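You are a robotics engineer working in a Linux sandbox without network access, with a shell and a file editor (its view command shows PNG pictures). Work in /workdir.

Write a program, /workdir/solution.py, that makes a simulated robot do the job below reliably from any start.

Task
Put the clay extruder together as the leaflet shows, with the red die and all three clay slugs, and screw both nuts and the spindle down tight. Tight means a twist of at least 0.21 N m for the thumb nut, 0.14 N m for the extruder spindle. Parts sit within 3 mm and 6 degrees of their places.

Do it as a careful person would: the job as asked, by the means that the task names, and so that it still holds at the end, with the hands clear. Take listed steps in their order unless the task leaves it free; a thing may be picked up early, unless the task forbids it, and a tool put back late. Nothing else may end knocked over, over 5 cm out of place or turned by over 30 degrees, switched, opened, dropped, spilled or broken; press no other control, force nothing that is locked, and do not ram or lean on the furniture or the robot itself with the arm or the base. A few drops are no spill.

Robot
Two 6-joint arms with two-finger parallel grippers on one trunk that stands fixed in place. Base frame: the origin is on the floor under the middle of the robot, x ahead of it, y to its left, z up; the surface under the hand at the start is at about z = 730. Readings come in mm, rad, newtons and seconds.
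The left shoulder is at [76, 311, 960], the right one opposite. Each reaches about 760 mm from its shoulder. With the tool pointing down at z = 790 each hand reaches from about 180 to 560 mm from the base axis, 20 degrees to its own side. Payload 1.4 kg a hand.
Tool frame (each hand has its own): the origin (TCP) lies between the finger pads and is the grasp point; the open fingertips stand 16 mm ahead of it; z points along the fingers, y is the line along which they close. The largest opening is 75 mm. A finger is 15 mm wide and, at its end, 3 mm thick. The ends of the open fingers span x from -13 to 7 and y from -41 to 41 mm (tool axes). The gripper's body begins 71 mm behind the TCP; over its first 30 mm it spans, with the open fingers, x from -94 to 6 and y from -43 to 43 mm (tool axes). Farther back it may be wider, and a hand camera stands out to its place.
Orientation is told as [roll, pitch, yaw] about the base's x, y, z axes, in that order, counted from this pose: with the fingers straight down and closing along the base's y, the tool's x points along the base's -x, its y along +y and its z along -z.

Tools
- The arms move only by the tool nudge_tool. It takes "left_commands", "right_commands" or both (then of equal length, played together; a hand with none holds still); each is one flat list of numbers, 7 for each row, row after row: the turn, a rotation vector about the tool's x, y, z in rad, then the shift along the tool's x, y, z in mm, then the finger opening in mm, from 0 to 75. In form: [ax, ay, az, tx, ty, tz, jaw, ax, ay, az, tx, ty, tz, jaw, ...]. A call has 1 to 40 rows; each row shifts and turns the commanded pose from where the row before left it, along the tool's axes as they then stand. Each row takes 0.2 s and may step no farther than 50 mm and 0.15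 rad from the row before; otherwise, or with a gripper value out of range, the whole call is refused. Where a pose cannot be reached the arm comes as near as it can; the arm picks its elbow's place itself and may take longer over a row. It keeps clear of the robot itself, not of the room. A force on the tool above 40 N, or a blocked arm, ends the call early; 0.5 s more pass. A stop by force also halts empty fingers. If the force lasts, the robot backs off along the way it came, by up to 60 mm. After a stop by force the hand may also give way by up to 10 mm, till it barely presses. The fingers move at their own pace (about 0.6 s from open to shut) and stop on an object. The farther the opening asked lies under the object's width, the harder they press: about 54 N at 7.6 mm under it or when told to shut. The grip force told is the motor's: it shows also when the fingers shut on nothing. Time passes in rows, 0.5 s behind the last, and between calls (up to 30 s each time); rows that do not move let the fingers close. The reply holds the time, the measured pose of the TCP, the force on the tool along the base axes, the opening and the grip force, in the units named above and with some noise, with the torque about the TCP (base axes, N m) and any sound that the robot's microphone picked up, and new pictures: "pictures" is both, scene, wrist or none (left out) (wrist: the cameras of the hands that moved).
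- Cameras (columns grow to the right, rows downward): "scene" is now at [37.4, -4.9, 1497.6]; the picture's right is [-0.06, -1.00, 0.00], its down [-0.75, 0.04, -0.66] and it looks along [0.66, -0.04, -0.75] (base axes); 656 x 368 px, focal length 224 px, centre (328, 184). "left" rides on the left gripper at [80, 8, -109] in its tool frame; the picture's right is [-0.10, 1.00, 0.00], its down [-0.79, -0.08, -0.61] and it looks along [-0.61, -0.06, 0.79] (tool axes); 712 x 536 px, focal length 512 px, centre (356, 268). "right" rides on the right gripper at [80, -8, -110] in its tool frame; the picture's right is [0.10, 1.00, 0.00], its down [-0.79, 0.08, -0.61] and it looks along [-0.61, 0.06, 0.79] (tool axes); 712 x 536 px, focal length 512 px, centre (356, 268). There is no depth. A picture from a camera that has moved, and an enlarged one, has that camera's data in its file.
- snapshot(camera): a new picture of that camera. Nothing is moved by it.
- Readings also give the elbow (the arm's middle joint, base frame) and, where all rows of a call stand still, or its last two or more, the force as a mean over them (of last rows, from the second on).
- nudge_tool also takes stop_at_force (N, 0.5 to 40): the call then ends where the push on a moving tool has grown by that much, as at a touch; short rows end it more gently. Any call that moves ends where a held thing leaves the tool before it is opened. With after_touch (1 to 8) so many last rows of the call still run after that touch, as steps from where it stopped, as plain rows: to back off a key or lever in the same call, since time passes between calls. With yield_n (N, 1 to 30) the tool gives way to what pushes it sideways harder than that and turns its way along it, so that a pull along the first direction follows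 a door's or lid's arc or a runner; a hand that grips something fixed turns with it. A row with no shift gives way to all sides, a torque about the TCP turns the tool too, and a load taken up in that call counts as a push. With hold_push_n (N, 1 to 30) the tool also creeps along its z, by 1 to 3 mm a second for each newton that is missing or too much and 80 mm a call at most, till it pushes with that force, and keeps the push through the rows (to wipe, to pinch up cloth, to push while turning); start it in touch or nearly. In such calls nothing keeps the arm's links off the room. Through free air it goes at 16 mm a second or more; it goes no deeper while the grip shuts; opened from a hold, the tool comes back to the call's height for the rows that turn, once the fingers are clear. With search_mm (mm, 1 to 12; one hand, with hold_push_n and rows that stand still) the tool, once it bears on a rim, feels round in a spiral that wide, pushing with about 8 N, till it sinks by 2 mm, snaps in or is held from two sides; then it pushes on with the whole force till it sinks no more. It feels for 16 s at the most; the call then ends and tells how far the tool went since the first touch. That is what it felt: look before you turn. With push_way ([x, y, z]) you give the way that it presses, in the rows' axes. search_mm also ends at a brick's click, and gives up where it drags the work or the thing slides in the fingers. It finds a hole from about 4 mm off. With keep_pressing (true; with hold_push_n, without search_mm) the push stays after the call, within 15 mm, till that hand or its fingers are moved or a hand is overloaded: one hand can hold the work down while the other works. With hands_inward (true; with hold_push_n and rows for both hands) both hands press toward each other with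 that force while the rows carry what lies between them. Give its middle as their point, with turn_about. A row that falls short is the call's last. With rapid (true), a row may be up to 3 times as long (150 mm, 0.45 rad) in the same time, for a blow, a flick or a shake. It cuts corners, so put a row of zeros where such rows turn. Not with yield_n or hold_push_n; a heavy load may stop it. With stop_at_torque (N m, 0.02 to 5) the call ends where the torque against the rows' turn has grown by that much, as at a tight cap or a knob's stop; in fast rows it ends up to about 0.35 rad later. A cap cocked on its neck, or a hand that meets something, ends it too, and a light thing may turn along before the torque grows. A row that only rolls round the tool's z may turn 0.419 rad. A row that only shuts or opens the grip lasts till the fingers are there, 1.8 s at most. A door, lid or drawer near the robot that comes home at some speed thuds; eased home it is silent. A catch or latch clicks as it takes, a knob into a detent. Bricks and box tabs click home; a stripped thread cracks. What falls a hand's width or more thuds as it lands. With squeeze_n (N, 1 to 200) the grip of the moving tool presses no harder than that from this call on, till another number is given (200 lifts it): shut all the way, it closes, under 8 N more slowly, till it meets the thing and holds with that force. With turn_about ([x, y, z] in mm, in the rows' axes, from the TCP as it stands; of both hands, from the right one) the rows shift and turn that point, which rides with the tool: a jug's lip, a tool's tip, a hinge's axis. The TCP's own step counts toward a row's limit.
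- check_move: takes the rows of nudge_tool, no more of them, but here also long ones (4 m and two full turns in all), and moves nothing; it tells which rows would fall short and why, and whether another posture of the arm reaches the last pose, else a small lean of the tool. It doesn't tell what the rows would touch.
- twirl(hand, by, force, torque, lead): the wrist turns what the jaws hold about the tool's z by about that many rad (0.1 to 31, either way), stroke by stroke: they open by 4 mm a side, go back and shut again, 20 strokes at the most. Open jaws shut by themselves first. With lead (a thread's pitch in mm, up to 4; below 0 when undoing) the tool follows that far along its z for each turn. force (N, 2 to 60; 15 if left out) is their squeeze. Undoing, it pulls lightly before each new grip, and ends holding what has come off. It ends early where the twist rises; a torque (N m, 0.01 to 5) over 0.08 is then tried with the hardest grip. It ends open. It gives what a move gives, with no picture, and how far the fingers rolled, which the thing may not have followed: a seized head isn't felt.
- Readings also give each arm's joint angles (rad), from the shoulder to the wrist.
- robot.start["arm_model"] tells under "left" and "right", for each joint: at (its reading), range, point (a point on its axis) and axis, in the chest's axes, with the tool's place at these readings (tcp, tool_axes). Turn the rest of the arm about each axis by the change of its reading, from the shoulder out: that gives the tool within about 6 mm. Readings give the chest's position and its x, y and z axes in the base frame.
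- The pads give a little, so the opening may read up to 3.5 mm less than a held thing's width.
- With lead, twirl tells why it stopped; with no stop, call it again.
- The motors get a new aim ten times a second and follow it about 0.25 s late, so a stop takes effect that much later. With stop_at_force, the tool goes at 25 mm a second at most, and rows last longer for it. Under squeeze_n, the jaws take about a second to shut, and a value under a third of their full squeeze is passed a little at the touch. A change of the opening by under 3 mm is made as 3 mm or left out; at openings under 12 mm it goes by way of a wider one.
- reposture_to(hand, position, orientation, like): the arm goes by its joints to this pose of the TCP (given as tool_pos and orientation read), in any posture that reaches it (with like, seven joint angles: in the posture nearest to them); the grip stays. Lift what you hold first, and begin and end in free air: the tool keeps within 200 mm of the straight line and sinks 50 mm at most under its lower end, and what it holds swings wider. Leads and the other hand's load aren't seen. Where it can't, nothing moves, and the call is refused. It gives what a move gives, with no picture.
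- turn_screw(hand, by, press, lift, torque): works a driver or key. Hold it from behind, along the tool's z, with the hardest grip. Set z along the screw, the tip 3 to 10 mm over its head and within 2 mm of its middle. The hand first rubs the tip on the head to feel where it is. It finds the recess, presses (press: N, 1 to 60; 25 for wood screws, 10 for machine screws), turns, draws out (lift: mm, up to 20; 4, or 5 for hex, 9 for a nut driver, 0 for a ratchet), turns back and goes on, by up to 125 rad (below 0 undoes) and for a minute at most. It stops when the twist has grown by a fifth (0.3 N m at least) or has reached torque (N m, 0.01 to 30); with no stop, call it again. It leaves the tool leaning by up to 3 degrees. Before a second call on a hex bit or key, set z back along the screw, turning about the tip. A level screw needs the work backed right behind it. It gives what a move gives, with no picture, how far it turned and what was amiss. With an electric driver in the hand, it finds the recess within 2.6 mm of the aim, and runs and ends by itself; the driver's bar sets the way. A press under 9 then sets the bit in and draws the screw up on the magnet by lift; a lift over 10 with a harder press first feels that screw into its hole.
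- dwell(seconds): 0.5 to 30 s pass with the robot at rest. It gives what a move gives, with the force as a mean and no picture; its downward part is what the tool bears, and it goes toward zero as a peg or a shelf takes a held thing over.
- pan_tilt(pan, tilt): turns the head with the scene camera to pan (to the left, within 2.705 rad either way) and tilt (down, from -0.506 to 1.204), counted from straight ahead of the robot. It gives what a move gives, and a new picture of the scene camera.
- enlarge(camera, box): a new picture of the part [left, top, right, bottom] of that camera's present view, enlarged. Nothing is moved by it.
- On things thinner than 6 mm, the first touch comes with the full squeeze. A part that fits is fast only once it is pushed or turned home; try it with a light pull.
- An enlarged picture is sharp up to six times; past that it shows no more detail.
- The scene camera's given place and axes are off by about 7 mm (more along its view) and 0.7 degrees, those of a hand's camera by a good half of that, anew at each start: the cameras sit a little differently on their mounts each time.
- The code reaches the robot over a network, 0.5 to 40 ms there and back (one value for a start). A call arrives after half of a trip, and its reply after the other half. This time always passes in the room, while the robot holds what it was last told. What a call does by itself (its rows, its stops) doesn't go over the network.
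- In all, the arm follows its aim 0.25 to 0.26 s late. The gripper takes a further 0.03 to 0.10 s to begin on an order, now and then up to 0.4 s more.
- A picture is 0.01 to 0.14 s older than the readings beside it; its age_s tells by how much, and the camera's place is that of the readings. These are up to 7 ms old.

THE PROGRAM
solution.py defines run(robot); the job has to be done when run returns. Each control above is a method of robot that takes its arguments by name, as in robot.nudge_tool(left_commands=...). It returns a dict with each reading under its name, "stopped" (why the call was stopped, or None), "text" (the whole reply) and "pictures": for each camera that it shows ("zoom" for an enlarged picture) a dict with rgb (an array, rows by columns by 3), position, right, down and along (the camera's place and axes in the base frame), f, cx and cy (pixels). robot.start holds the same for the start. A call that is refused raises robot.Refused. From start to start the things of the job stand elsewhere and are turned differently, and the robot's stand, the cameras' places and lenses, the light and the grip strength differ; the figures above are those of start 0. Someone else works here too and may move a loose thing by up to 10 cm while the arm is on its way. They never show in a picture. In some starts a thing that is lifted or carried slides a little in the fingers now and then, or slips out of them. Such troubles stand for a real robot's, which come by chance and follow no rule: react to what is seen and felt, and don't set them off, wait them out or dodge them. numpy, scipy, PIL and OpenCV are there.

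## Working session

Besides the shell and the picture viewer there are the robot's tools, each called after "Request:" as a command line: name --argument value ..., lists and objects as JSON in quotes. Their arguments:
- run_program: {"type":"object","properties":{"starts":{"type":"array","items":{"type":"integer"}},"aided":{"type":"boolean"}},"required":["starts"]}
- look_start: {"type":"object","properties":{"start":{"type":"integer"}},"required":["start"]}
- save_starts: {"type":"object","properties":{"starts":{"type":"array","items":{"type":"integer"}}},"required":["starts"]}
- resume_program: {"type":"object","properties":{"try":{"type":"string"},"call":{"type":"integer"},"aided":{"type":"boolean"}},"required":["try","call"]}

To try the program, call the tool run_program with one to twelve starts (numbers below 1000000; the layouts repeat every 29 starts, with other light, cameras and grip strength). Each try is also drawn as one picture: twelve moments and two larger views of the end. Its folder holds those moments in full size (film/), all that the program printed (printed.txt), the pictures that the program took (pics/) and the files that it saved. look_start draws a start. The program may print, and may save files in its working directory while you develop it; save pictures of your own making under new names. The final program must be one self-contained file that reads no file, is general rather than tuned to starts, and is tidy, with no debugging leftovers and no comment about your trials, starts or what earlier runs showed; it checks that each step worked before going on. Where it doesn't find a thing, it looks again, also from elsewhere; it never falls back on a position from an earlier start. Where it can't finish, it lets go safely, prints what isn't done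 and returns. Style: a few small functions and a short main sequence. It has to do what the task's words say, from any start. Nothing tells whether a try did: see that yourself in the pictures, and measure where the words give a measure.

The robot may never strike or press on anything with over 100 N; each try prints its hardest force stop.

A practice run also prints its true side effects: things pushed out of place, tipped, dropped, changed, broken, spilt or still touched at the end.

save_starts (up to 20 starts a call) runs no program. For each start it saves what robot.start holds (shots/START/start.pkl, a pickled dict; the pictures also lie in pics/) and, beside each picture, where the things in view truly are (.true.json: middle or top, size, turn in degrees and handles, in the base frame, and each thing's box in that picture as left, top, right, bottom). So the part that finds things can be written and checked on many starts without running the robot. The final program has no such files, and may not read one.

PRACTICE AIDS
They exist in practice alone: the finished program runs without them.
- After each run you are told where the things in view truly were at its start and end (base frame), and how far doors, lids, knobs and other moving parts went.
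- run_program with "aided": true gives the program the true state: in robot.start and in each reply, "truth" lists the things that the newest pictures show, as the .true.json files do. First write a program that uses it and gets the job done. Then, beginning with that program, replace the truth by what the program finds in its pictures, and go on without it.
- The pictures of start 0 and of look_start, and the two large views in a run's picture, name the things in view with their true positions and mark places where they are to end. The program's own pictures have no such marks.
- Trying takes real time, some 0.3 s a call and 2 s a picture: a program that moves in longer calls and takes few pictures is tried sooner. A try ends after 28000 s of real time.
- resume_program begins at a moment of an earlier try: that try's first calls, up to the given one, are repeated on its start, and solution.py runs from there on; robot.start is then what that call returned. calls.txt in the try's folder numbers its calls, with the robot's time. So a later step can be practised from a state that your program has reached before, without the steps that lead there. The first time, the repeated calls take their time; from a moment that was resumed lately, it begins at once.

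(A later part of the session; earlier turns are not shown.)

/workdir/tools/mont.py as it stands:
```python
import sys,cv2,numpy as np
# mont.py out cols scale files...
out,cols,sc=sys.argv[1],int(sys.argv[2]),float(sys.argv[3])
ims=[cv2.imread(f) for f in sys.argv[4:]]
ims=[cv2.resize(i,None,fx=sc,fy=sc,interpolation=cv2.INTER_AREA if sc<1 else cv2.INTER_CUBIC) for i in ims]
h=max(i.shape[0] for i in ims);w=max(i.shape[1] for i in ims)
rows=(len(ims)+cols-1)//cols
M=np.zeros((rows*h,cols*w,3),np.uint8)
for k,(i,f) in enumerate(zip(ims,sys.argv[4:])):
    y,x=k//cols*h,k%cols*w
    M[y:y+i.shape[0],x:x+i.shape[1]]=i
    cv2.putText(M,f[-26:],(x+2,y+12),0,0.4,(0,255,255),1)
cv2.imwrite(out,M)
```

View /workdir/start0/pics/000_scene.png

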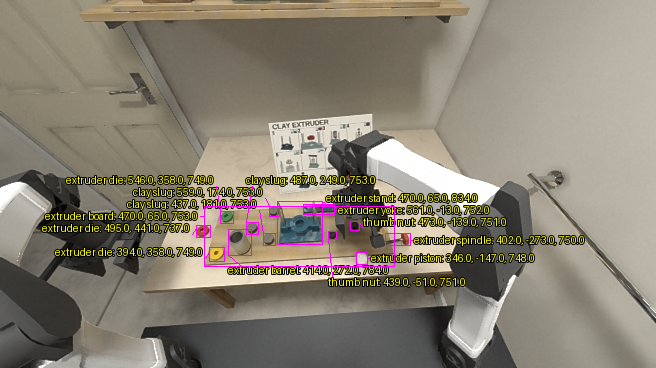

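```bash
cd /workdir && cat solution.py && cat tools/fingers.py tools/errmodel2.py tools/ls_truth.py tools/dv.py && ls runs/007_start14 runs/007_start14/pics | head -80
```

```text
import numpy as np, pickle, time
from scipy.spatial.transform import Rotation as Rot
np.set_printoptions(suppress=True,precision=2,linewidth=200)
DOWN=np.diag([-1.,1,-1])
def pose_of(r,h):
    T=np.eye(4);T[:3,:3]=Rot.from_euler('xyz',r[h+'_orientation']).as_matrix()@DOWN;T[:3,3]=r[h+'_tool_pos'];return T
def mk(p,yaw=0,pitch=0,roll=0):
    T=np.eye(4);T[:3,:3]=Rot.from_euler('xyz',[roll,-pitch,yaw],degrees=True).as_matrix()@DOWN;T[:3,3]=p;return T
def rows(A,B,jaw,step=40,ang=0.14):
    rv=Rot.from_matrix(A[:3,:3].T@B[:3,:3]).as_rotvec();d=B[:3,3]-A[:3,3]
    n=int(max(1,np.ceil(np.linalg.norm(d)/step),np.ceil(np.linalg.norm(rv)/ang)))
    out=[];R=A[:3,:3]
    for i in range(n):
        out+=list(rv/n)+list(R.T@d/n)+[jaw]
        R=R@Rot.from_rotvec(rv/n).as_matrix()
    return [float(v) for v in out]
LOG=[]
class Bot:
    def __init__(s,robot):
        s.robot=robot;s.r=robot.start;s.cmd={h:pose_of(s.r,h) for h in('left','right')};s.jaw={h:s.r[h+'_opening'] for h in s.cmd}
    def call(s,name,**k):
        t=time.time();r=getattr(s.robot,name)(**k)
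        LOG.append((name,k,{a:(b if a!='pictures' else {c:{x:y for x,y in p.items() if x!='rgb'} for c,p in b.items()}) for a,b in r.items()},time.time()-t))
        if 'left_tool_pos' in r: s.r=r
        return r
    def move(s,h,T,jaw=None,step=40,**k):
        if jaw is not None: s.jaw[h]=jaw
        r=s.call('nudge_tool',**{h+'_commands':rows(s.cmd[h],T,s.jaw[h],step)},**k)
        s.cmd[h]=T.copy()
        M=pose_of(r,h)
        print(h,'t',r['clock'],'to',T[:3,3],'err',M[:3,3]-T[:3,3],np.degrees(Rot.from_matrix(M[:3,:3]@T[:3,:3].T).as_rotvec()),'F',r[h+'_wrist_force'],r[h+'_wrist_torque'],r[h+'_opening'],r['stopped'],'%.1fs'%LOG[-1][3])
        return r
    def save(s): pickle.dump(LOG,open('log.pkl','wb'))
import numpy as np
from scipy.spatial.transform import Rotation as Rot
LO=np.array([-2.583,-1.536,0.035,-1.536,0.035,-2.059]);HI=np.array([3.019,2.059,3.054,1.536,3.107,2.059])
SIDE={'left':1,'right':-1}
def Rx(a):c,s=np.cos(a),np.sin(a);return np.array([[1,0,0],[0,c,-s],[0,s,c]])
def Ry(a):c,s=np.cos(a),np.sin(a);return np.array([[c,0,s],[0,1,0],[-s,0,c]])
def Rz(a):c,s=np.cos(a),np.sin(a);return np.array([[c,-s,0],[s,c,0],[0,0,1]])
DOWN=np.diag([-1.,1,-1])
def canon(h,q):
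    q=np.delete(np.array(q,float),2)
    if h=='left': q[0]*=-1;q[4]=np.pi-q[4];q[5]*=-1
    return q
def fk(h,q,full=False):
    p=np.array([60.,300*SIDE[h],960]);P=[p];R=Rz(q[0]);A=[R[:,2]];Rs=[R]
    p=p+R@[20,0,0];P.append(p);A.append(R[:,1]);R=R@Ry(q[1]);Rs.append(R)
    p=p+R@[0,0,264];P.append(p);A.append(R[:,1]);R=R@Ry(q[2]-np.pi/2);Rs.append(R)
    p=p+R@[245,0,60];P.append(p);A.append(R[:,1]);R=R@Ry(q[3]-np.pi/2);Rs.append(R)
    p=p+R@[0,0,-74];P.append(p);A.append(-R[:,0]);R=R@Rx(np.pi/2-q[4]);Rs.append(R)
    P.append(p);A.append(-R[:,2]);R=R@Rz(-q[5]);Rs.append(R)
    T=np.eye(4);T[:3,:3]=R@DOWN;T[:3,3]=p+R@[-44,0,-166.3]
    return (T,np.array(P),np.array(A),Rs) if full else T
def ik(h,T):
    W=T[:3,3]-T[:3,:3]@[44,0,166.3]-[60,300*SIDE[h],960]
    q0=np.arctan2(W[1],W[0])
    M=Rz(-q0)@T[:3,:3]@DOWN
    phi=np.arctan2(M[0,2],M[2,2]);b=np.arcsin(np.clip(-M[1,2],-1,1));c=np.arctan2(M[1,0],M[1,1])
    r=np.hypot(W[0],W[1])-20+74*np.sin(phi);z=W[2]+74*np.cos(phi)
    L=np.hypot(245,60);d=np.hypot(r,z)
    if d>264+L: return None
    q1=np.arctan2(r,z)-np.arccos((264**2+d*d-L*L)/(2*264*d))
    q2=np.arccos((d*d-264**2-L*L)/(2*264*L))+np.arctan2(60,245)
    return np.array([q0,q1,q2,phi+np.pi-q1-q2,np.pi/2-b,-c])
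def margin(h,T):
    q=ik(h,T)
    return -9 if q is None else min((q-LO).min(),(HI-q).min(),q[2]-0.24)
def run(robot):
    b=Bot(robot)
    rng=np.random.default_rng(1)
    st=[t for t in robot.start['truth'] if 'stand' in t['name']][0]['centre']
    def safe(h,T,**k):
        A=b.cmd[h];rv=Rot.from_matrix(A[:3,:3].T@T[:3,:3]).as_rotvec()
        for t in np.linspace(0,1,20):
            U=np.eye(4);U[:3,:3]=A[:3,:3]@Rot.from_rotvec(rv*t).as_matrix();U[:3,3]=A[:3,3]*(1-t)+T[:3,3]*t
            if margin(h,U)<0.04: return False
            P=np.array([[x,y,z] for x,z in((0,16),(-90,-60),(7,-60),(95,-115),(-40,-30)) for y in(-62,0,62)])@U[:3,:3].T+U[:3,3]
            d=np.hypot(P[:,0]-st[0],np.maximum(np.abs(P[:,1]-st[1])-56,0))
            if ((P[:,2]<945)&(d<55)).any() or (P[:,2]<845).any() or P[:,0].max()>st[0]+150: return False
        return True
    park={'left':mk([200,440,940]),'right':mk([200,-440,940])}
    for h in park: b.move(h,park[h],pictures='none')
    for h in park:
        n=0
        while n<20:
            p=np.array([rng.uniform(220,560),rng.uniform(-150,420)*SIDE[h],rng.uniform(860,1020)])
            az=np.degrees(np.arctan2(st[1]-p[1],st[0]-p[0]))
            T=mk(p,az+rng.uniform(-30,30),rng.uniform(-10,55),rng.uniform(-15,15))
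            c=T[:3,:3]@[80,0,-109]+p;v=T[:3,:3].T@(np.array([st[0],st[1],800])-c);d=np.linalg.norm(v)
            if v@[-.5,0,.866]/d<0.93 or d>480 or not safe(h,T): continue
            b.move(h,T,pictures='wrist');n+=1
        T=b.cmd[h].copy();T[2,3]=max(T[2,3],980);b.move(h,T,pictures='none')
        if h=='left': b.call('reposture_to',hand=h,position=[200,440,980],orientation=[0,0,0])
    b.save()
import sys,glob,pickle,os;sys.path.insert(0,'old')
from vis0 import *
from dev0 import pose_of
from scipy.optimize import least_squares
np.set_printoptions(suppress=True,precision=3,linewidth=200)
M={'left':[],'right':[]};V=[]
for s in range(29):
    st=pickle.load(open(f'shots/{s}/start.pkl','rb'))
    for h in M:
        v=View(st['pictures'][h]);M[h].append(inv(pose_of(st,h))@v.pose);v.op=st[h+'_opening'];v.key=len(V);v.hand=h;V.append(v)
NOM={h:pose(np.mean([m[:3,3] for m in M[h]],0),Rotation.from_matrix([m[:3,:3] for m in M[h]]).mean().as_matrix()) for h in M}
for h in M: print(h,NOM[h][:3,3],rotvec(NOM[h][:3,:3]),np.std([m[:3,3] for m in M[h]],0),np.std([gap(m,NOM[h])[3:] for m in M[h]],0));print(NOM[h])
for n,op in(('050',60.1),('051',44.9),('052',30),('054',15)):
    v=load(f'runs/004_start0/pics/{n}_right.png');v.op=op;v.key=1;v.hand='right';V.append(v)
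W0=np.array([[7,24.5,-50],[7,7,-9],[6,2.3,15.5],[5,0,16],[-5,0,16],[-40,1.5,-28.]])
cnt=[12,10,2,5,12]
def wire(W,op):
    P=[];D=[]
    for s in(-1,1):
        w=(W+[0,op/2,0])*[1,s,1]
        for a,b,n in zip(w,w[1:],cnt):
            t=(np.arange(n)+.5)/n;t=.08+.84*t;P.append(a+t[:,None]*(b-a));D.append(np.tile(unit(b-a),(n,1)))
    return np.concatenate(P),np.concatenate(D)
W=W0.copy();C=np.zeros((58,6))
sig=np.array([2.5,2.5,2.5,.004,.004,.004])
for it,reach in enumerate((25,20,14,10,8,6,4,3,2,2,2)):
    N=18+58*6;H=np.zeros((N,N));b=np.zeros(N);res=[]
    for v in V:
        v.pose=nudged(NOM[v.hand],C[v.key]);P,D=wire(W,v.op);uv,n,off,w=measure(v,P,D,reach)
        J=np.zeros((len(P),N));j=jac(v,P,n,v.pose[:3,3]);J[:,18+6*v.key:24+6*v.key]=-j
        for k in range(18):
            d=np.zeros(18);d[k]=1;J[:,k]=((wire(W+d.reshape(6,3),v.op)[0]-P)*j[:,:3]).sum(1)
        u=w/(1+(off/(reach*.4))**2)**2*4;H+=J.T@(J*u[:,None]);b+=J.T@(u*off);res.append(np.median(np.abs(off)))
    pr=np.r_[np.ones(18)*(1/1.5**2 if it>2 else 1e4),np.tile(1/sig**2,58)];x0=np.r_[(W-W0).ravel(),C.ravel()]
    x=np.linalg.solve(H+np.diag(pr),b-pr*x0);W=W+x[:18].reshape(6,3);C+=x[18:].reshape(58,6)
print(W,np.array(res));print(C[0::2].mean(0),C[1::2].mean(0),C.std(0),np.abs(C).max(0));print(C[:2])
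ims=[]
for v in (V[0],V[1],V[5],V[-2]):
    im=cv2.resize(v.rgb[150:450,100:600,::-1],None,fx=1.6,fy=1.6)
    for p in (v.project(wire(W,v.op)[0])-[100,150]+.5)*1.6-.5: cv2.circle(im,tuple(np.round(p*16).astype(int)),20,(0,255,0),-1,cv2.LINE_AA,4)
    ims.append(im)
cv2.imwrite('/tmp/m.png',np.vstack([np.hstack(ims[:2]),np.hstack(ims[2:])]))
import sys;sys.path.insert(0,'tools')
from errmodel import *
R=np.pi/180
# linear fit: per-arm offsets + mount, with shared extra terms
def design(d):
    T,P,A,Rs=fk(d['h'],d['q'],True);C=d['told'];p=apply(C,[0,-20,200])
    J=np.r_[np.cross(A,p-P).T,A.T*200]*R
    Rt=T[:3,:3];M=np.block([[Rt,np.cross(Rt.T,p-C[:3,3]).T*R],[np.zeros((3,3)),Rt*200*R]])
    tip=pose([0,-20,200]);y=gap(C@tip,d['cam']@tip)*[1,1,1,200,200,200]
    return J,M,y
keys=[k for k in groups if len(groups[k])>9]
def fit(name,shared,own=None):
    # nonlinear offsets first
    ns=shared(*base[keys[0]][0]).shape[1];no=own(*base[keys[0]][0]).shape[1] if own else 0
    n=12+no;N=n*len(keys)+ns;A=[];Y=[]
    for i,k in enumerate(keys):
        for (d,J),(M,y) in zip(base[k],rest[k]):
            a=np.zeros((6,N));a[:,i*n:i*n+6]=J;a[:,i*n+6:i*n+12]=M;a[:,N-ns:]=shared(d,J)
            if own:a[:,i*n+12:i*n+n]=own(d,J)
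            A.append(a);Y.append(y)
    A=np.concatenate(A);Y=np.concatenate(Y);w=np.ones(len(Y))
    for it in range(8):
        x=np.linalg.solve(A.T@(A*w[:,None])+np.eye(N)*.05,A.T@(w*Y));r=Y-A@x;w=1/(1+(r/1.5)**2)
    print(name,'med',np.median(np.abs(r.reshape(-1,6)),0)*1.48,'shared',x[N-ns:])
    if own: print(x[:N-ns].reshape(-1,n)[:,12:])
    return r.reshape(-1,6),x[:N-ns].reshape(-1,n)
base={};rest={}
for k in keys:
    G=groups[k];x=np.zeros(12)
    for it in range(3):
        L=[]
        for d in G:
            q=d['q']+x[:6]*R;T=fk(d['h'],q)@inv(fk(d['h'],d['q']))@d['T']
            L.append(design(dict(d,q=q,told=T@nudged(inv(d['T'])@d['told'],x[6:]*[1,1,1,R,R,R]))))
        A=np.concatenate([np.c_[J,M] for J,M,y in L]);Y=np.concatenate([y for J,M,y in L])
        if it<2: x+=np.linalg.solve(A.T@A+np.eye(12)*.1,A.T@Y)
    base[k]=[(d,l[0]) for d,l in zip(G,L)];rest[k]=[l[1:] for l in L]
gr=lambda d,J:(J*d['g'])[:,1:5]
bl=lambda d,J:J*np.sign(d['q']-d['q0'])
sg=lambda d,J:J*np.tanh(d['g']/.03)
fit('none',lambda d,J:np.zeros((6,1)))
fit('grav',gr)
fit('grav+backlash',lambda d,J:np.c_[gr(d,J),bl(d,J)])
fit('grav+sign g',lambda d,J:np.c_[gr(d,J),sg(d,J)])
sc=lambda d,J:np.r_[(d['told'][:3,3]-[470,0,800])*.01,0,0,0][:,None]
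r,x=fit('all',lambda d,J:np.c_[gr(d,J),bl(d,J),sg(d,J),sc(d,J)])
fit('own grav',lambda d,J:np.c_[gr(d,J),bl(d,J),sg(d,J),sc(d,J)],gr)
fit('own gain',lambda d,J:np.c_[gr(d,J),bl(d,J),sg(d,J),sc(d,J)],lambda d,J:J*(d['q']-[0,0,1.57,1,1.57,0]))
fit('own base',lambda d,J:np.c_[gr(d,J),bl(d,J),sg(d,J),sc(d,J)],lambda d,J:np.c_[np.eye(6)[:,:3],np.r_[np.cross(np.eye(3)[:2],d['told'][:3,3]-[60,0,960]).T,np.eye(3)[:,:2]*200]*R])
import json,pickle
for s in range(29):
    t=json.load(open(f'shots/{s}/pics/000_scene.true.json'))['things']
    st=pickle.load(open(f'shots/{s}/start.pkl','rb'))
    print('START',s,'L',st['left_tool_pos'],'R',st['right_tool_pos'],st['head pan, tilt'], st['chest position'], st['pictures']['scene']['f'],st['pictures']['left']['f'])
    for x in t:
        print('   ',x['name'].replace('extruder ',''),[int(v) for v in x['centre']],int(x['yaw']),x['tilt'],end=';')
    print()
import sys,json,glob,pickle,os,time
sys.path.insert(0,'/workdir/src')
from vision import *
np.set_printoptions(suppress=True,precision=2,linewidth=200)
def loadpic(path):
    pic=json.load(open(path.replace('.png','.json')));pic['rgb']=cv2.imread(path)[...,::-1].copy();return pic
def draw(v,things,scale=1,others=(),im=None,col=None):
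    if im is None: im=cv2.resize(v.rgb[...,::-1],None,fx=scale,fy=scale,interpolation=cv2.INTER_CUBIC)
    for t in things:
        p,d,w=visible_edges(v,[t],[o for o in list(things)+list(others) if o is not t])
        for q in (v.project(p)+.5)*scale-.5: cv2.circle(im,tuple(np.round(q*16).astype(int)),13,col or (0,255,0),-1,cv2.LINE_AA,4)
    return im
def tile(ims,cols,out='/tmp/m.png'):
    h=max(i.shape[0] for i in ims);w=max(i.shape[1] for i in ims);rows=(len(ims)+cols-1)//cols
    M=np.zeros((rows*h,cols*w,3),np.uint8)
    for k,i in enumerate(ims): M[k//cols*h:k//cols*h+i.shape[0],k%cols*w:k%cols*w+i.shape[1]]=i
    cv2.imwrite(out,M)
runs/007_start14:
calls.txt
film
film.png
log.pkl
pics
printed.txt
solution.py

runs/007_start14/pics:
000_left.json
000_left.png
000_right.json
000_right.png
000_scene.json
000_scene.png
003_left.json
003_left.png
005_left.json
005_left.png
006_left.json
006_left.png
007_left.json
007_left.png
009_left.json
009_left.png
010_left.json
010_left.png
011_left.json
011_left.png
012_left.json
012_left.png
014_left.json
014_left.png
015_left.json
015_left.png
016_left.json
016_left.png
017_left.json
017_left.png
019_left.json
019_left.png
020_left.json
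020_left.png
021_left.json
021_left.png
022_left.json
022_left.png
023_left.json
023_left.png
025_left.json
025_left.png
026_left.json
026_left.png
027_left.json
027_left.png
031_right.json
031_right.png
032_right.json
032_right.png
034_right.json
034_right.png
035_right.json
035_right.png
036_right.json
036_right.png
038_right.json
038_right.png
039_right.json
039_right.png
040_right.json
040_right.png
041_right.json
041_right.png
043_right.json
043_right.png
044_right.json
044_right.png
046_right.json
046_right.png
```

```bash
cd /workdir && python tools/mont.py /tmp/m.png 2 1 runs/007_start14/pics/010_left.png runs/007_start14/pics/035_right.png runs/007_start14/pics/040_right.png runs/007_start14/pics/021_left.png; python tools/ls_truth.py | head -60; cat tools/calib_data.py tools/errmodel.py
```

```text
START 0 L [257.3, 467.1, 982.0] R [317.2, -104.7, 983.1] [-0.058, 0.852] [-0.0, 0.0, 960.0] 224.5 512.0
    stand [470, 65, 834] -90 0;    die [495, 441, 737] -55 0;    barrel [414, 272, 784] -76 0;    clay slug [437, 181, 753] 84 0;    clay slug [559, 174, 753] -71 0;    clay slug [487, 249, 753] -36 0;    piston [346, -147, 748] -51 26;    yoke [561, -13, 752] 90 0;    thumb nut [439, -51, 751] -133 0;    thumb nut [473, -139, 751] -46 0;    spindle [402, -273, 750] 97 86;    die [394, 358, 749] -90 0;    board [470, 65, 753] -90 0;    die [546, 358, 749] -90 0;
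START 1 L [250.2, 475.7, 984.0] R [260.9, -82.9, 1012.8] [0.117, 0.956] [0.1, 0.2, 960.0] 262.9 512.0
    stand [566, 74, 834] -35 0;    die [543, 448, 737] -25 0;    barrel [445, 279, 784] -142 0;    clay slug [455, 197, 753] -90 0;    clay slug [535, 195, 753] -90 0;    clay slug [528, 269, 753] -108 0;    piston [397, -98, 748] 32 27;    yoke [523, -107, 752] 152 0;    thumb nut [399, 2, 744] 96 49;    thumb nut [421, 116, 751] 148 0;    spindle [481, -284, 750] 153 86;    die [444, 358, 749] -90 0;    board [520, 65, 753] -90 0;    die [596, 358, 749] -90 0;
START 2 L [276.6, 438.7, 982.7] R [296.7, -153.3, 983.0] [0.021, 0.97] [-0.2, 0.1, 960.0] 300.1 512.0
    stand [520, -35, 834] -90 0;    die [477, 348, 737] -23 0;    barrel [565, 181, 784] 109 0;    clay slug [430, 48, 753] -28 0;    clay slug [451, 149, 753] -111 0;    clay slug [643, 152, 748] -139 27;    piston [400, -227, 749] 80 32;    yoke [618, -233, 752] 9 0;    thumb nut [429, -70, 751] 113 0;    thumb nut [641, -25, 744] 118 49;    spindle [561, -381, 751] -73 70;    die [444, 258, 749] -90 0;    board [520, -35, 753] -90 0;    die [596, 258, 749] -90 0;
START 3 L [273.3, 283.5, 1009.9] R [273.2, -2.6, 983.3] [0.22, 1.019] [-0.0, -0.0, 959.9] 272.1 512.0
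    stand [470, 115, 834] -90 0;    die [398, 325, 749] 63 0;    barrel [443, 493, 772] 131 0;    clay slug [380, 242, 753] 59 0;    clay slug [461, 239, 753] 167 0;    clay slug [543, 302, 753] 16 0;    piston [347, -38, 748] -59 26;    yoke [571, -43, 752] -131 0;    thumb nut [381, 175, 751] -1 0;    thumb nut [368, 95, 751] -179 0;    spindle [471, -161, 757] -20 78;    die [394, 408, 749] -90 0;    board [470, 115, 753] -90 0;    die [546, 408, 749] -90 0;
START 4 L [256.7, 468.9, 983.4] R [315.2, -111.4, 984.5] [0.145, 1.007] [-0.0, 0.1, 959.9] 248.1 512.0
    stand [442, 25, 834] 83 0;    die [393, 225, 749] 106 0;    barrel [430, 376, 772] 95 0;    clay slug [395, 149, 753] -177 0;    clay slug [593, 206, 748] -130 27;    clay slug [480, 195, 753] 45 0;    piston [566, 10, 753] -177 0;    yoke [589, -101, 750] -106 17;    thumb nut [559, -226, 751] -156 0;    thumb nut [348, -73, 742] -77 21;    spindle [518, -326, 750] -43 86;    die [394, 308, 749] -90 0;    board [470, 15, 753] -90 0;    die [546, 308, 749] -90 0;
START 5 L [258.9, 461.3, 1025.1] R [302.1, -142.3, 1016.8] [0.084, 1.018] [0.0, -0.0, 960.1] 246.8 512.0
    stand [470, 15, 834] -90 0;    die [469, 364, 743] -66 18;    barrel [463, 225, 784] 63 0;    clay slug [627, 108, 741] 35 0;    clay slug [534, 186, 753] -91 0;    clay slug [595, 179, 747] 131 24;    piston [365, -70, 753] -58 0;    yoke [572, -142, 752] -29 0;    thumb nut [434, -127, 751] 165 0;    thumb nut [591, -45, 744] -97 50;    spindle [478, -259, 757] -73 78;    die [394, 308, 749] -90 0;    board [470, 15, 753] -90 0;    die [546, 308, 749] -90 0;
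START 6 L [250.9, 473.9, 983.3] R [314.6, -112.4, 984.1] [0.127, 0.846] [0.3, -0.1, 959.9] 242.9 512.0
    stand [510, 89, 834] 5 0;    die [466, 445, 737] 107 0;    barrel [468, 291, 784] 115 0;    clay slug [633, 157, 741] 19 0;    clay slug [516, 189, 753] -153 0;    clay slug [558, 288, 753] -89 0;    piston [362, -169, 753] -117 0;    yoke [576, -153, 752] 85 0;    thumb nut [373, -16, 751] 30 0;    thumb nut [430, -55, 751] -91 0;    spindle [373, -254, 750] 70 86;    die [394, 358, 749] -90 0;    board [470, 65, 753] -90 0;    die [546, 358, 749] -90 0;
START 7 L [292.8, 162.2, 983.1] R [270.5, -43.9, 983.1] [-0.061, 1.155] [-0.0, 0.0, 960.2] 230.6 512.0
    stand [420, 115, 834] -90 0;    die [420, 408, 749] -90 0;    barrel [385, 326, 784] -90 0;    clay slug [500, 344, 753] 153 0;    clay slug [526, 210, 753] -12 0;    clay slug [422, 242, 753] -27 0;    piston [539, 111, 750] -3 36;    yoke [526, -85, 752] -41 0;    thumb nut [422, -20, 751] 90 0;    thumb nut [299, -77, 744] -69 47;    spindle [440, -263, 745] -66 78;    board [420, 115, 753] -90 0;    die [344, 408, 749] -90 0;    die [496, 408, 749] -90 0;
START 8 L [228.5, 493.5, 1008.3] R [269.7, -45.7, 983.1] [-0.152, 1.089] [-0.0, -0.0, 960.0] 267.3 512.0
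    stand [420, 69, 834] -91 0;    die [429, 405, 746] -132 28;    barrel [337, 282, 784] 166 0;    clay slug [564, 270, 741] 145 0;    clay slug [460, 217, 753] -110 0;    clay slug [488, 291, 753] 90 0;    piston [297, 38, 749] 148 28;    yoke [519, -148, 752] 157 0;    thumb nut [524, 99, 751] -74 0;    thumb nut [522, -6, 751] 82 0;    spindle [356, -288, 750] -126 86;    board [420, 69, 753] -91 0;    die [351, 363, 749] -91 0;    die [503, 360, 749] -91 0;
START 9 L [250.0, 475.1, 982.1] R [269.6, -447.0, 980.9] [0.0, 0.944] [-0.0, 0.2, 960.0] 286.3 512.0
    stand [517, 11, 834] -94 0;    die [485, 378, 737] 27 0;    barrel [495, 224, 784] -94 0;    clay slug [486, 148, 753] -25 0;    clay slug [568, 182, 753] -160 0;    clay slug [637, 180, 753] 42 0;    piston [635, -40, 749] -63 30;    yoke [631, -190, 745] 87 25;    thumb nut [438, 94, 751] -93 0;    thumb nut [412, -101, 751] -16 0;    spindle [509, -275, 757] -55 78;    die [459, 309, 749] -94 0;
START 10 L [256.2, 465.4, 981.3] R [311.0, -122.5, 983.7] [0.171, 1.04] [0.1, 0.1, 960.0] 258.8 512.0
    stand [470, 15, 834] -90 0;    die [430, 374, 737] 86 0;    barrel [450, 224, 784] -84 0;    clay slug [568, 138, 753] -56 0;    clay slug [456, 144, 753] -107 0;    clay slug [540, 208, 753] 59 0;    piston [374, 25, 753] -96 0;    yoke [573, -191, 752] 138 0;    thumb nut [402, -114, 751] -70 0;    thumb nut [348, -142, 742] -151 20;    spindle [428, -229, 757] 24 78;    die [394, 308, 749] -90 0;    board [470, 15, 753] -90 0;    die [546, 308, 749] -90 0;
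START 11 L [240.9, 483.4, 982.2] R [276.4, -436.5, 981.0] [-0.164, 1.112] [-0.0, 0.0, 959.9] 302.5 512.0
    stand [468, 87, 834] -173 0;    die [465, 408, 744] 153 21;    barrel [453, 285, 784] 23 0;    clay slug [401, 185, 753] -160 0;    clay slug [579, 211, 753] -83 0;    clay slug [485, 194, 753] -170 0;    piston [410, -109, 753] 12 0;    yoke [538, -125, 752] -93 0;    thumb nut [348, 78, 742] 79 21;    thumb nut [591, -150, 744] 37 48;    spindle [401, -318, 745] 24 78;    die [394, 358, 749] -90 0;    die [546, 358, 749] -90 0;
START 12 L [299.5, 147.5, 983.3] R [315.5, -111.8, 983.0] [-0.099, 0.977] [-0.1, 0.1, 959.9] 242.8 512.0
    stand [520, -35, 834] -90 0;    die [526, 339, 737] -83 0;    barrel [434, 184, 784] -20 0;    clay slug [592, 100, 753] 122 0;    clay slug [675, 155, 741] -51 0;    clay slug [570, 170, 753] -90 0;    piston [419, 92, 753] 119 0;    yoke [531, -174, 752] 8 0;    thumb nut [418, -13, 751] -1 0;    thumb nut [615, -99, 751] -59 0;    spindle [587, -385, 751] -45 70;    die [444, 258, 749] -90 0;    board [520, -35, 753] -90 0;    die [596, 258, 749] -90 0;
START 13 L [266.3, 452.0, 1016.5] R [305.0, -135.4, 984.0] [0.016, 0.981] [-0.1, -0.0, 960.1] 225.8 512.0
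    stand [565, -21, 834] -12 0;    die [564, 379, 737] 174 0;    barrel [485, 226, 784] -90 0;    clay slug [467, 133, 753] 70 0;    clay slug [669, 99, 741] 48 0;    clay slug [624, 177, 753] 134 0;    piston [396, -130, 748] 22 26;    yoke [618, -217, 752] 76 0;    thumb nut [420, 51, 751] -100 0;    thumb nut [517, -194, 751] -13 0;    spindle [472, -374, 745] -173 78;    die [444, 308, 749] -90 0;    board [520, 15, 753] -90 0;    die [596, 308, 749] -90 0;
START 14 L [319.4, 98.6, 983.3] R [326.9, -222.0, 983.3] [-0.138, 1.045] [-0.0, -0.0, 959.9] 293.3 512.0
    stand [420, -85, 834] -90 0;    die [432, 291, 737] -74 0;    barrel [385, 126, 784] -90 0;    clay slug [542, 26, 748] 113 27;    clay slug [473, 53, 753] -116 0;    clay slug [335, 9, 753] -3 0;    piston [521, -68, 753] 17 0;    yoke [536, -307, 751] -35 10;    thumb nut [541, -150, 744] 74 50;    thumb nut [294, -83, 745] -90 90;    spindle [295, -342, 751] 169 70;    die [344, 208, 749] -90 0;    board [420, -85, 753] -90 0;    die [496, 208, 749] -90 0;    leaflet [740, -178, 863] -91 0;
START 15 L [319.0, 233.6, 1017.9] R [272.9, -13.4, 983.5] [0.079, 1.068] [0.0, 0.3, 960.0] 230.2 512.0
    stand [420, 115, 834] -90 0;    die [420, 408, 749] -90 0;    barrel [410, 486, 772] -81 0;    clay slug [359, 309, 753] 9 0;    clay slug [551, 297, 741] -98 0;    clay slug [467, 273, 753] 174 0;    piston [313, -41, 753] 126 0;    yoke [505, -116, 752] 171 0;    thumb nut [516, 160, 751] -12 0;    thumb nut [297, 101, 742] -179 20;    spindle [340, -288, 745] 172 78;    board [420, 115, 753] -90 0;    die [344, 408, 749] -90 0;    die [496, 408, 749] -90 0;
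START 16 L [288.5, 418.5, 1003.3] R [290.9, -163.8, 983.3] [-0.182, 0.993] [-0.0, -0.1, 960.0] 287.6 512.0
    stand [470, -85, 834] -90 0;    die [426, 274, 737] 18 0;    barrel [507, 299, 772] 69 0;    clay slug [427, 85, 753] 8 0;    clay slug [485, 45, 753] -90 0;    clay slug [617, 87, 741] -125 0;    piston [350, -131, 749] 101 33;    yoke [596, -234, 750] -152 8;    thumb nut [392, -279, 751] 106 0;    thumb nut [465, -230, 751] 113 0;    spindle [473, -374, 757] 108 78;    board [470, -85, 753] -90 0;    die [394, 208, 749] -90 0;    die [546, 208, 749] -90 0;
START 17 L [245.4, 474.2, 1018.0] R [310.4, -125.6, 984.1] [-0.122, 0.979] [-0.2, 0.1, 960.1] 292.9 512.0
    stand [520, 56, 834] -21 0;    die [482, 435, 737] -124 0;    barrel [419, 274, 784] -65 0;    clay slug [406, 195, 753] -90 0;    clay slug [497, 191, 753] 164 0;    clay slug [563, 185, 753] -15 0;    piston [410, -177, 753] -37 0;    yoke [571, -71, 752] -166 0;    thumb nut [368, 136, 751] 97 0;    thumb nut [460, -102, 751] -52 0;    spindle [436, -332, 745] -40 78;    die [395, 356, 749] -90 0;    board [471, 63, 753] -90 0;    die [547, 356, 749] -90 0;
START 18 L [250.9, 471.6, 982.7] R [308.0, -129.1, 984.2] [0.176, 1.07] [0.0, -0.0, 959.7] 233.1 512.0
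    stand [465, -10, 834] 90 0;    die [379, 228, 749] 159 0;    barrel [434, 387, 772] 16 0;    clay slug [604, 131, 741] 82 0;    clay slug [516, 130, 753] -85 0;    clay slug [590, 209, 749] -61 37;    piston [571, 61, 753] 77 0;    yoke [416, -172, 752] -59 0;    thumb nut [352, -35, 742] 98 21;    thumb nut [552, -36, 751] 44 0;    spindle [374, -321, 749] 125 84;    die [394, 299, 749] -89 0;    board [473, 7, 753] -89 0;    die [546, 300, 749] -89 0;
START 19 L [273.1, 448.4, 981.2] R [336.7, -205.9, 983.4] [-0.147, 1.101] [0.1, 0.1, 960.0] 276.0 512.0
    stand [420, -35, 834] -90 0;    die [420, 258, 749] -90 0;    barrel [445, 340, 772] -64 0;    clay slug [479, 185, 753] 150 0;    clay slug [580, 113, 741] 5 0;    clay slug [539, 52, 749] 36 35;    piston [301, -32, 750] -157 34;    yoke [524, -281, 752] -31 0;    thumb nut [542, -146, 742] 95 21;    thumb nut [325, -261, 751] -150 0;    spindle [353, -404, 750] 119 86;    board [420, -35, 753] -90 0;    die [344, 258, 749] -90 0;    die [496, 258, 749] -90 0;
START 20 L [282.4, 428.2, 983.0] R [333.3, -211.7, 984.3] [-0.234, 0.88] [0.1, -0.0, 960.0] 226.0 512.0
    stand [438, -15, 834] -7 0;    die [448, 342, 737] -13 0;    barrel [385, 176, 784] -90 0;    clay slug [355, 97, 753] -90 0;    clay slug [554, 125, 741] -68 0;    clay slug [466, 100, 753] -94 0;    piston [297, -233, 748] 121 26;    yoke [450, -182, 752] -127 0;    thumb nut [347, -152, 751] -79 0;    thumb nut [542, -182, 742] 68 21;    spindle [432, -365, 751] -127 70;    die [344, 258, 749] -90 0;    board [420, -35, 753] -90 0;    die [496, 258, 749] -90 0;    leaflet [703, -150, 863] -97 0;
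START 21 L [255.4, 469.4, 982.6] R [317.4, -104.0, 983.4] [0.204, 1.044] [0.0, -0.0, 960.0] 265.5 512.0
    stand [470, 65, 834] -90 0;    die [488, 427, 737] 129 0;    barrel [435, 276, 784] -90 0;    clay slug [590, 204, 749] -13 33;    clay slug [522, 212, 753] 3 0;    clay slug [424, 183, 753] 3 0;    piston [436, -131, 753] -155 0;    yoke [568, -152, 752] -164 0;    thumb nut [433, -61, 751] 76 0;    thumb nut [568, 140, 751] -21 0;    spindle [441, -291, 750] 42 86;    die [394, 358, 749] -90 0;    board [470, 65, 753] -90 0;    die [546, 358, 749] -90 0;
START 22 L [286.4, 424.4, 980.8] R [318.2, -233.2, 1022.3] [-0.171, 1.009] [-0.2, -0.1, 960.1] 239.0 512.0
    stand [470, -35, 834] -90 0;    die [514, 345, 737] 115 0;    barrel [412, 181, 784] -1 0;    clay slug [561, 67, 753] -175 0;    clay slug [474, 78, 753] -179 0;    clay slug [556, 180, 753] -168 0;    piston [471, -280, 753] 167 0;    yoke [544, -261, 752] -108 0;    thumb nut [364, -80, 751] -88 0;    thumb nut [552, -101, 751] 1 0;    spindle [343, -333, 745] 148 78;    die [394, 258, 749] -90 0;    board [470, -35, 753] -90 0;    die [546, 258, 749] -90 0;
START 23 L [268.9, 447.8, 1022.5] R [248.3, -470.8, 1013.5] [0.051, 1.011] [0.2, 0.1, 960.0] 274.9 512.0
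    stand [494, 23, 834] 96 0;    die [456, 344, 749] 0 0;    barrel [502, 233, 784] -66 0;    clay slug [490, 154, 753] -101 0;    clay slug [608, 156, 741] 18 0;    clay slug [395, 165, 753] 91 0;    piston [442, -163, 753] -133 0;    yoke [374, -3, 752] 80 0;    thumb nut [512, -214, 751] 108 0;    thumb nut [508, -131, 751] 70 0;    spindle [360, -302, 751] -112 70;    die [394, 308, 749] -90 0;    die [546, 308, 749] -90 0;
START 24 L [263.5, 458.5, 982.8] R [298.6, -149.2, 984.3] [0.038, 0.946] [0.1, -0.1, 959.8] 279.4 512.0
    stand [586, 20, 834] 125 0;    die [506, 399, 737] -107 0;    barrel [496, 241, 784] 175 0;    clay slug [425, 187, 753] 65 0;    clay slug [535, 145, 753] -90 0;    clay slug [583, 201, 753] -103 0;    piston [400, -134, 749] -165 34;    yoke [591, -222, 752] 58 0;    thumb nut [458, -46, 751] -174 0;    thumb nut [398, -222, 742] 58 21;    spindle [429, -331, 750] 11 86;    die [444, 308, 749] -90 0;    board [520, 15, 753] -90 0;    die [596, 308, 749] -90 0;
START 25 L [300.1, 144.2, 984.6] R [309.3, -126.1, 984.3] [0.033, 0.974] [0.1, -0.1, 959.8] 274.9 512.0
    stand [538, 2, 834] -26 0;    die [468, 356, 745] -51 23;    barrel [373, 222, 784] 13 0;    clay slug [607, 178, 741] 138 0;    clay slug [504, 158, 753] 30 0;    clay slug [520, 220, 753] -90 0;    piston [405, -51, 753] 82 0;    yoke [579, -207, 752] -28 0;    thumb nut [371, -184, 751] 79 0;    thumb nut [348, -67, 742] -93 21;    spindle [571, -377, 745] 139 78;    die [394, 308, 749] -90 0;    board [470, 15, 753] -90 0;
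START 26 L [256.7, 467.4, 980.7] R [265.5, -457.0, 983.0] [-0.08, 0.977] [0.0, 0.1, 960.1] 247.1 512.0
    stand [470, 65, 834] -90 0;    die [470, 358, 749] -90 0;    barrel [435, 276, 784] -90 0;    clay slug [616, 232, 741] -83 0;    clay slug [588, 160, 749] -139 38;    clay slug [489, 191, 753] -115 0;    piston [348, -44, 749] 56 28;    yoke [590, -83, 750] 59 12;    thumb nut [497, -177, 751] -32 0;    thumb nut [349, 16, 744] 29 49;    spindle [526, -250, 757] 8 78;    die [394, 358, 749] -90 0;    die [546, 358, 749] -90 0;
START 27 L [284.0, 427.3, 983.7] R [323.7, -226.3, 984.2] [0.0, 0.962] [-0.0, -0.1, 960.0] 283.8 512.0
    stand [538, -100, 833] 178 1;    die [504, 348, 737] 97 0;    barrel [469, 278, 784] -2 0;    clay slug [402, 84, 753] 145 0;    clay slug [485, 95, 753] -90 0;    clay slug [579, 100, 753] 146 0;    piston [384, -211, 753] -31 0;    yoke [561, -267, 752] -113 0;    thumb nut [482, -193, 751] -23 0;    thumb nut [385, -122, 751] -170 0;    spindle [417, -291, 757] 20 78;    die [394, 258, 749] -90 0;    board [470, -35, 753] -90 0;    die [546, 258, 749] -90 0;
START 28 L [261.2, 457.8, 1027.0] R [307.9, -129.3, 983.3] [-0.007, 1.012] [-0.1, -0.1, 959.9] 223.0 512.0
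    stand [470, -35, 834] -90 0;    die [470, 258, 749] -90 0;    barrel [487, 341, 772] 170 0;    clay slug [379, 126, 753] -106 0;    clay slug [573, 93, 753] -80 0;    clay slug [547, 156, 753] 139 0;    piston [348, 29, 749] 122 28;    yoke [543, -271, 752] 130 0;    thumb nut [367, -55, 751] 45 0;    thumb nut [371, -277, 751] 136 0;    spindle [467, -466, 745] 65 78;    board [470, -35, 753] -90 0;    die [394, 258, 749] -90 0;    die [546, 258, 749] -90 0;
import sys,glob,pickle,os;sys.path.insert(0,'old')
from vis0 import *;from shapes_dev import *
from dev0 import pose_of
from kin0 import canon
np.set_printoptions(suppress=True,precision=2,linewidth=200)
P.update(pickle.load(open('/tmp/P.pkl','rb')))
P.update(plate_h=11.85,blk_h=54.5,ring_lo=44,ring_hi=56,seat_z=52,arm_lo=44.7,arm_hi=54.6,sh_z=158.9,top=182.7)
S=shapes(P)
out=[]
for s in map(int,sys.argv[1:]):
    d=f'runs/007_start{s}/'
    tr=json.load(open(f'shots/{s}/pics/000_scene.true.json'))['things']
    items=[]
    for t in tr:
        k=t['name'].split()[-1]
        if k in('stand','board','die','slug','barrel') and t['tilt']==0:
            items.append((S[k],pose(t['centre'][:2]+[t['foot_top_z'][0]],rot(Z*np.radians(t['yaw'])))))
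    L=pickle.load(open(d+'log.pkl','rb'))
    files=sorted(glob.glob(d+'pics/*_left.png')+glob.glob(d+'pics/*_right.png'))
    prev={}
    for name,k,r,_ in L:
        h='left' if 'left_commands' in k else 'right'
        if h in r.get('pictures',{}):
            pos=r['pictures'][h]['position']
            f=[f for f in files if np.allclose(json.load(open(f.replace('.png','.json')))['position'],pos,atol=.06)][0]
            v=load(f,h);n=len(visible(v,*items[0])[0])
            if n>250:
                s0=search_camera(v,items);sc=fit_camera(v,items,(5,3,2,2))
                g=gap(v.told,v.pose);print(s,h,n,round(s0,2),round(sc,2),g[:3],np.degrees(g[3:]))
                out.append(dict(s=s,h=h,q=canon(h,r[h+'_joint angles']),q0=prev.get(h),T=pose_of(r,h),cam=v.pose,told=v.told,sc=sc,f=f,F=r[h+'_wrist_force'],M=r[h+'_wrist_torque']))
        prev={h:canon(h,r[h+'_joint angles']) for h in('left','right')}
pickle.dump(out,open('/tmp/cal_%s.pkl'%sys.argv[1],'wb'))
import sys,pickle;sys.path.insert(0,'old')
from geom import *
from kin0 import fk
from scipy.optimize import least_squares
np.set_printoptions(suppress=True,precision=2,linewidth=200)
D=pickle.load(open('tools/cal_0.pkl','rb'))+pickle.load(open('tools/cal_14.pkl','rb'))
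def grav(h,q):
    T,P,A,Rs=fk(h,q,True)
    com=[None,(P[1]+P[2])/2,(P[2]+P[3])/2,(P[3]+P[4])/2,P[4],P[4]+T[:3,2]*70];m=[0,1.4,1,.45,.4,.75]
    return np.array([sum(np.cross(com[k]-P[j],[0,0,-9.8*m[k]])@A[j] for k in range(max(j,1),6))/1000 for j in range(6)])
groups={}
for d in D:
    if d['sc']>0.68: d['g']=grav(d['h'],d['q']);groups.setdefault((d['s'],d['h']),[]).append(d)
def run(name,n,dq,extra=False):
    print(name)
    for key,G in groups.items():
        def res(x,full=False):
            r=[]
            for d in G:
                T=fk(d['h'],d['q']+dq(x[18:],d))@inv(fk(d['h'],d['q']))@d['T']
                C=nudged(T@nudged(inv(d['T'])@d['told'],x[:6]*[1,1,1,.01,.01,.01]),np.zeros(6))
                C=pose(x[6:9],rot(x[9:12]*.01))@C
                tip=pose([0,-20,200])
                r.append(gap(C@tip,d['cam']@tip)*[1,1,1,200,200,200])
            if full: return np.array(r)
            return np.r_[np.ravel(r),x[:6]/[3,3,3,.4,.4,.4]*.3,x[6:18]*(.05 if extra else 30),x[18:]*.05]
        o=least_squares(res,np.zeros(18+n),loss='soft_l1',f_scale=1.5);r=res(o.x,True)
        print(key,len(G),'rms',np.sqrt((r**2).mean(0)),'mount',o.x[:6],o.x[6:12] if extra else '',o.x[18:])
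if __name__=='__main__':
  R=np.pi/180
  run('offsets',6,lambda x,d:x*R)
  run('offsets+grav',11,lambda x,d:(x[:6]+np.r_[0,x[6:]]*d['g'])*R)
  run('offsets+gain',12,lambda x,d:(x[:6]+x[6:]*(d['q']-[0,0,1.57,1,1.57,0]))*R)
```

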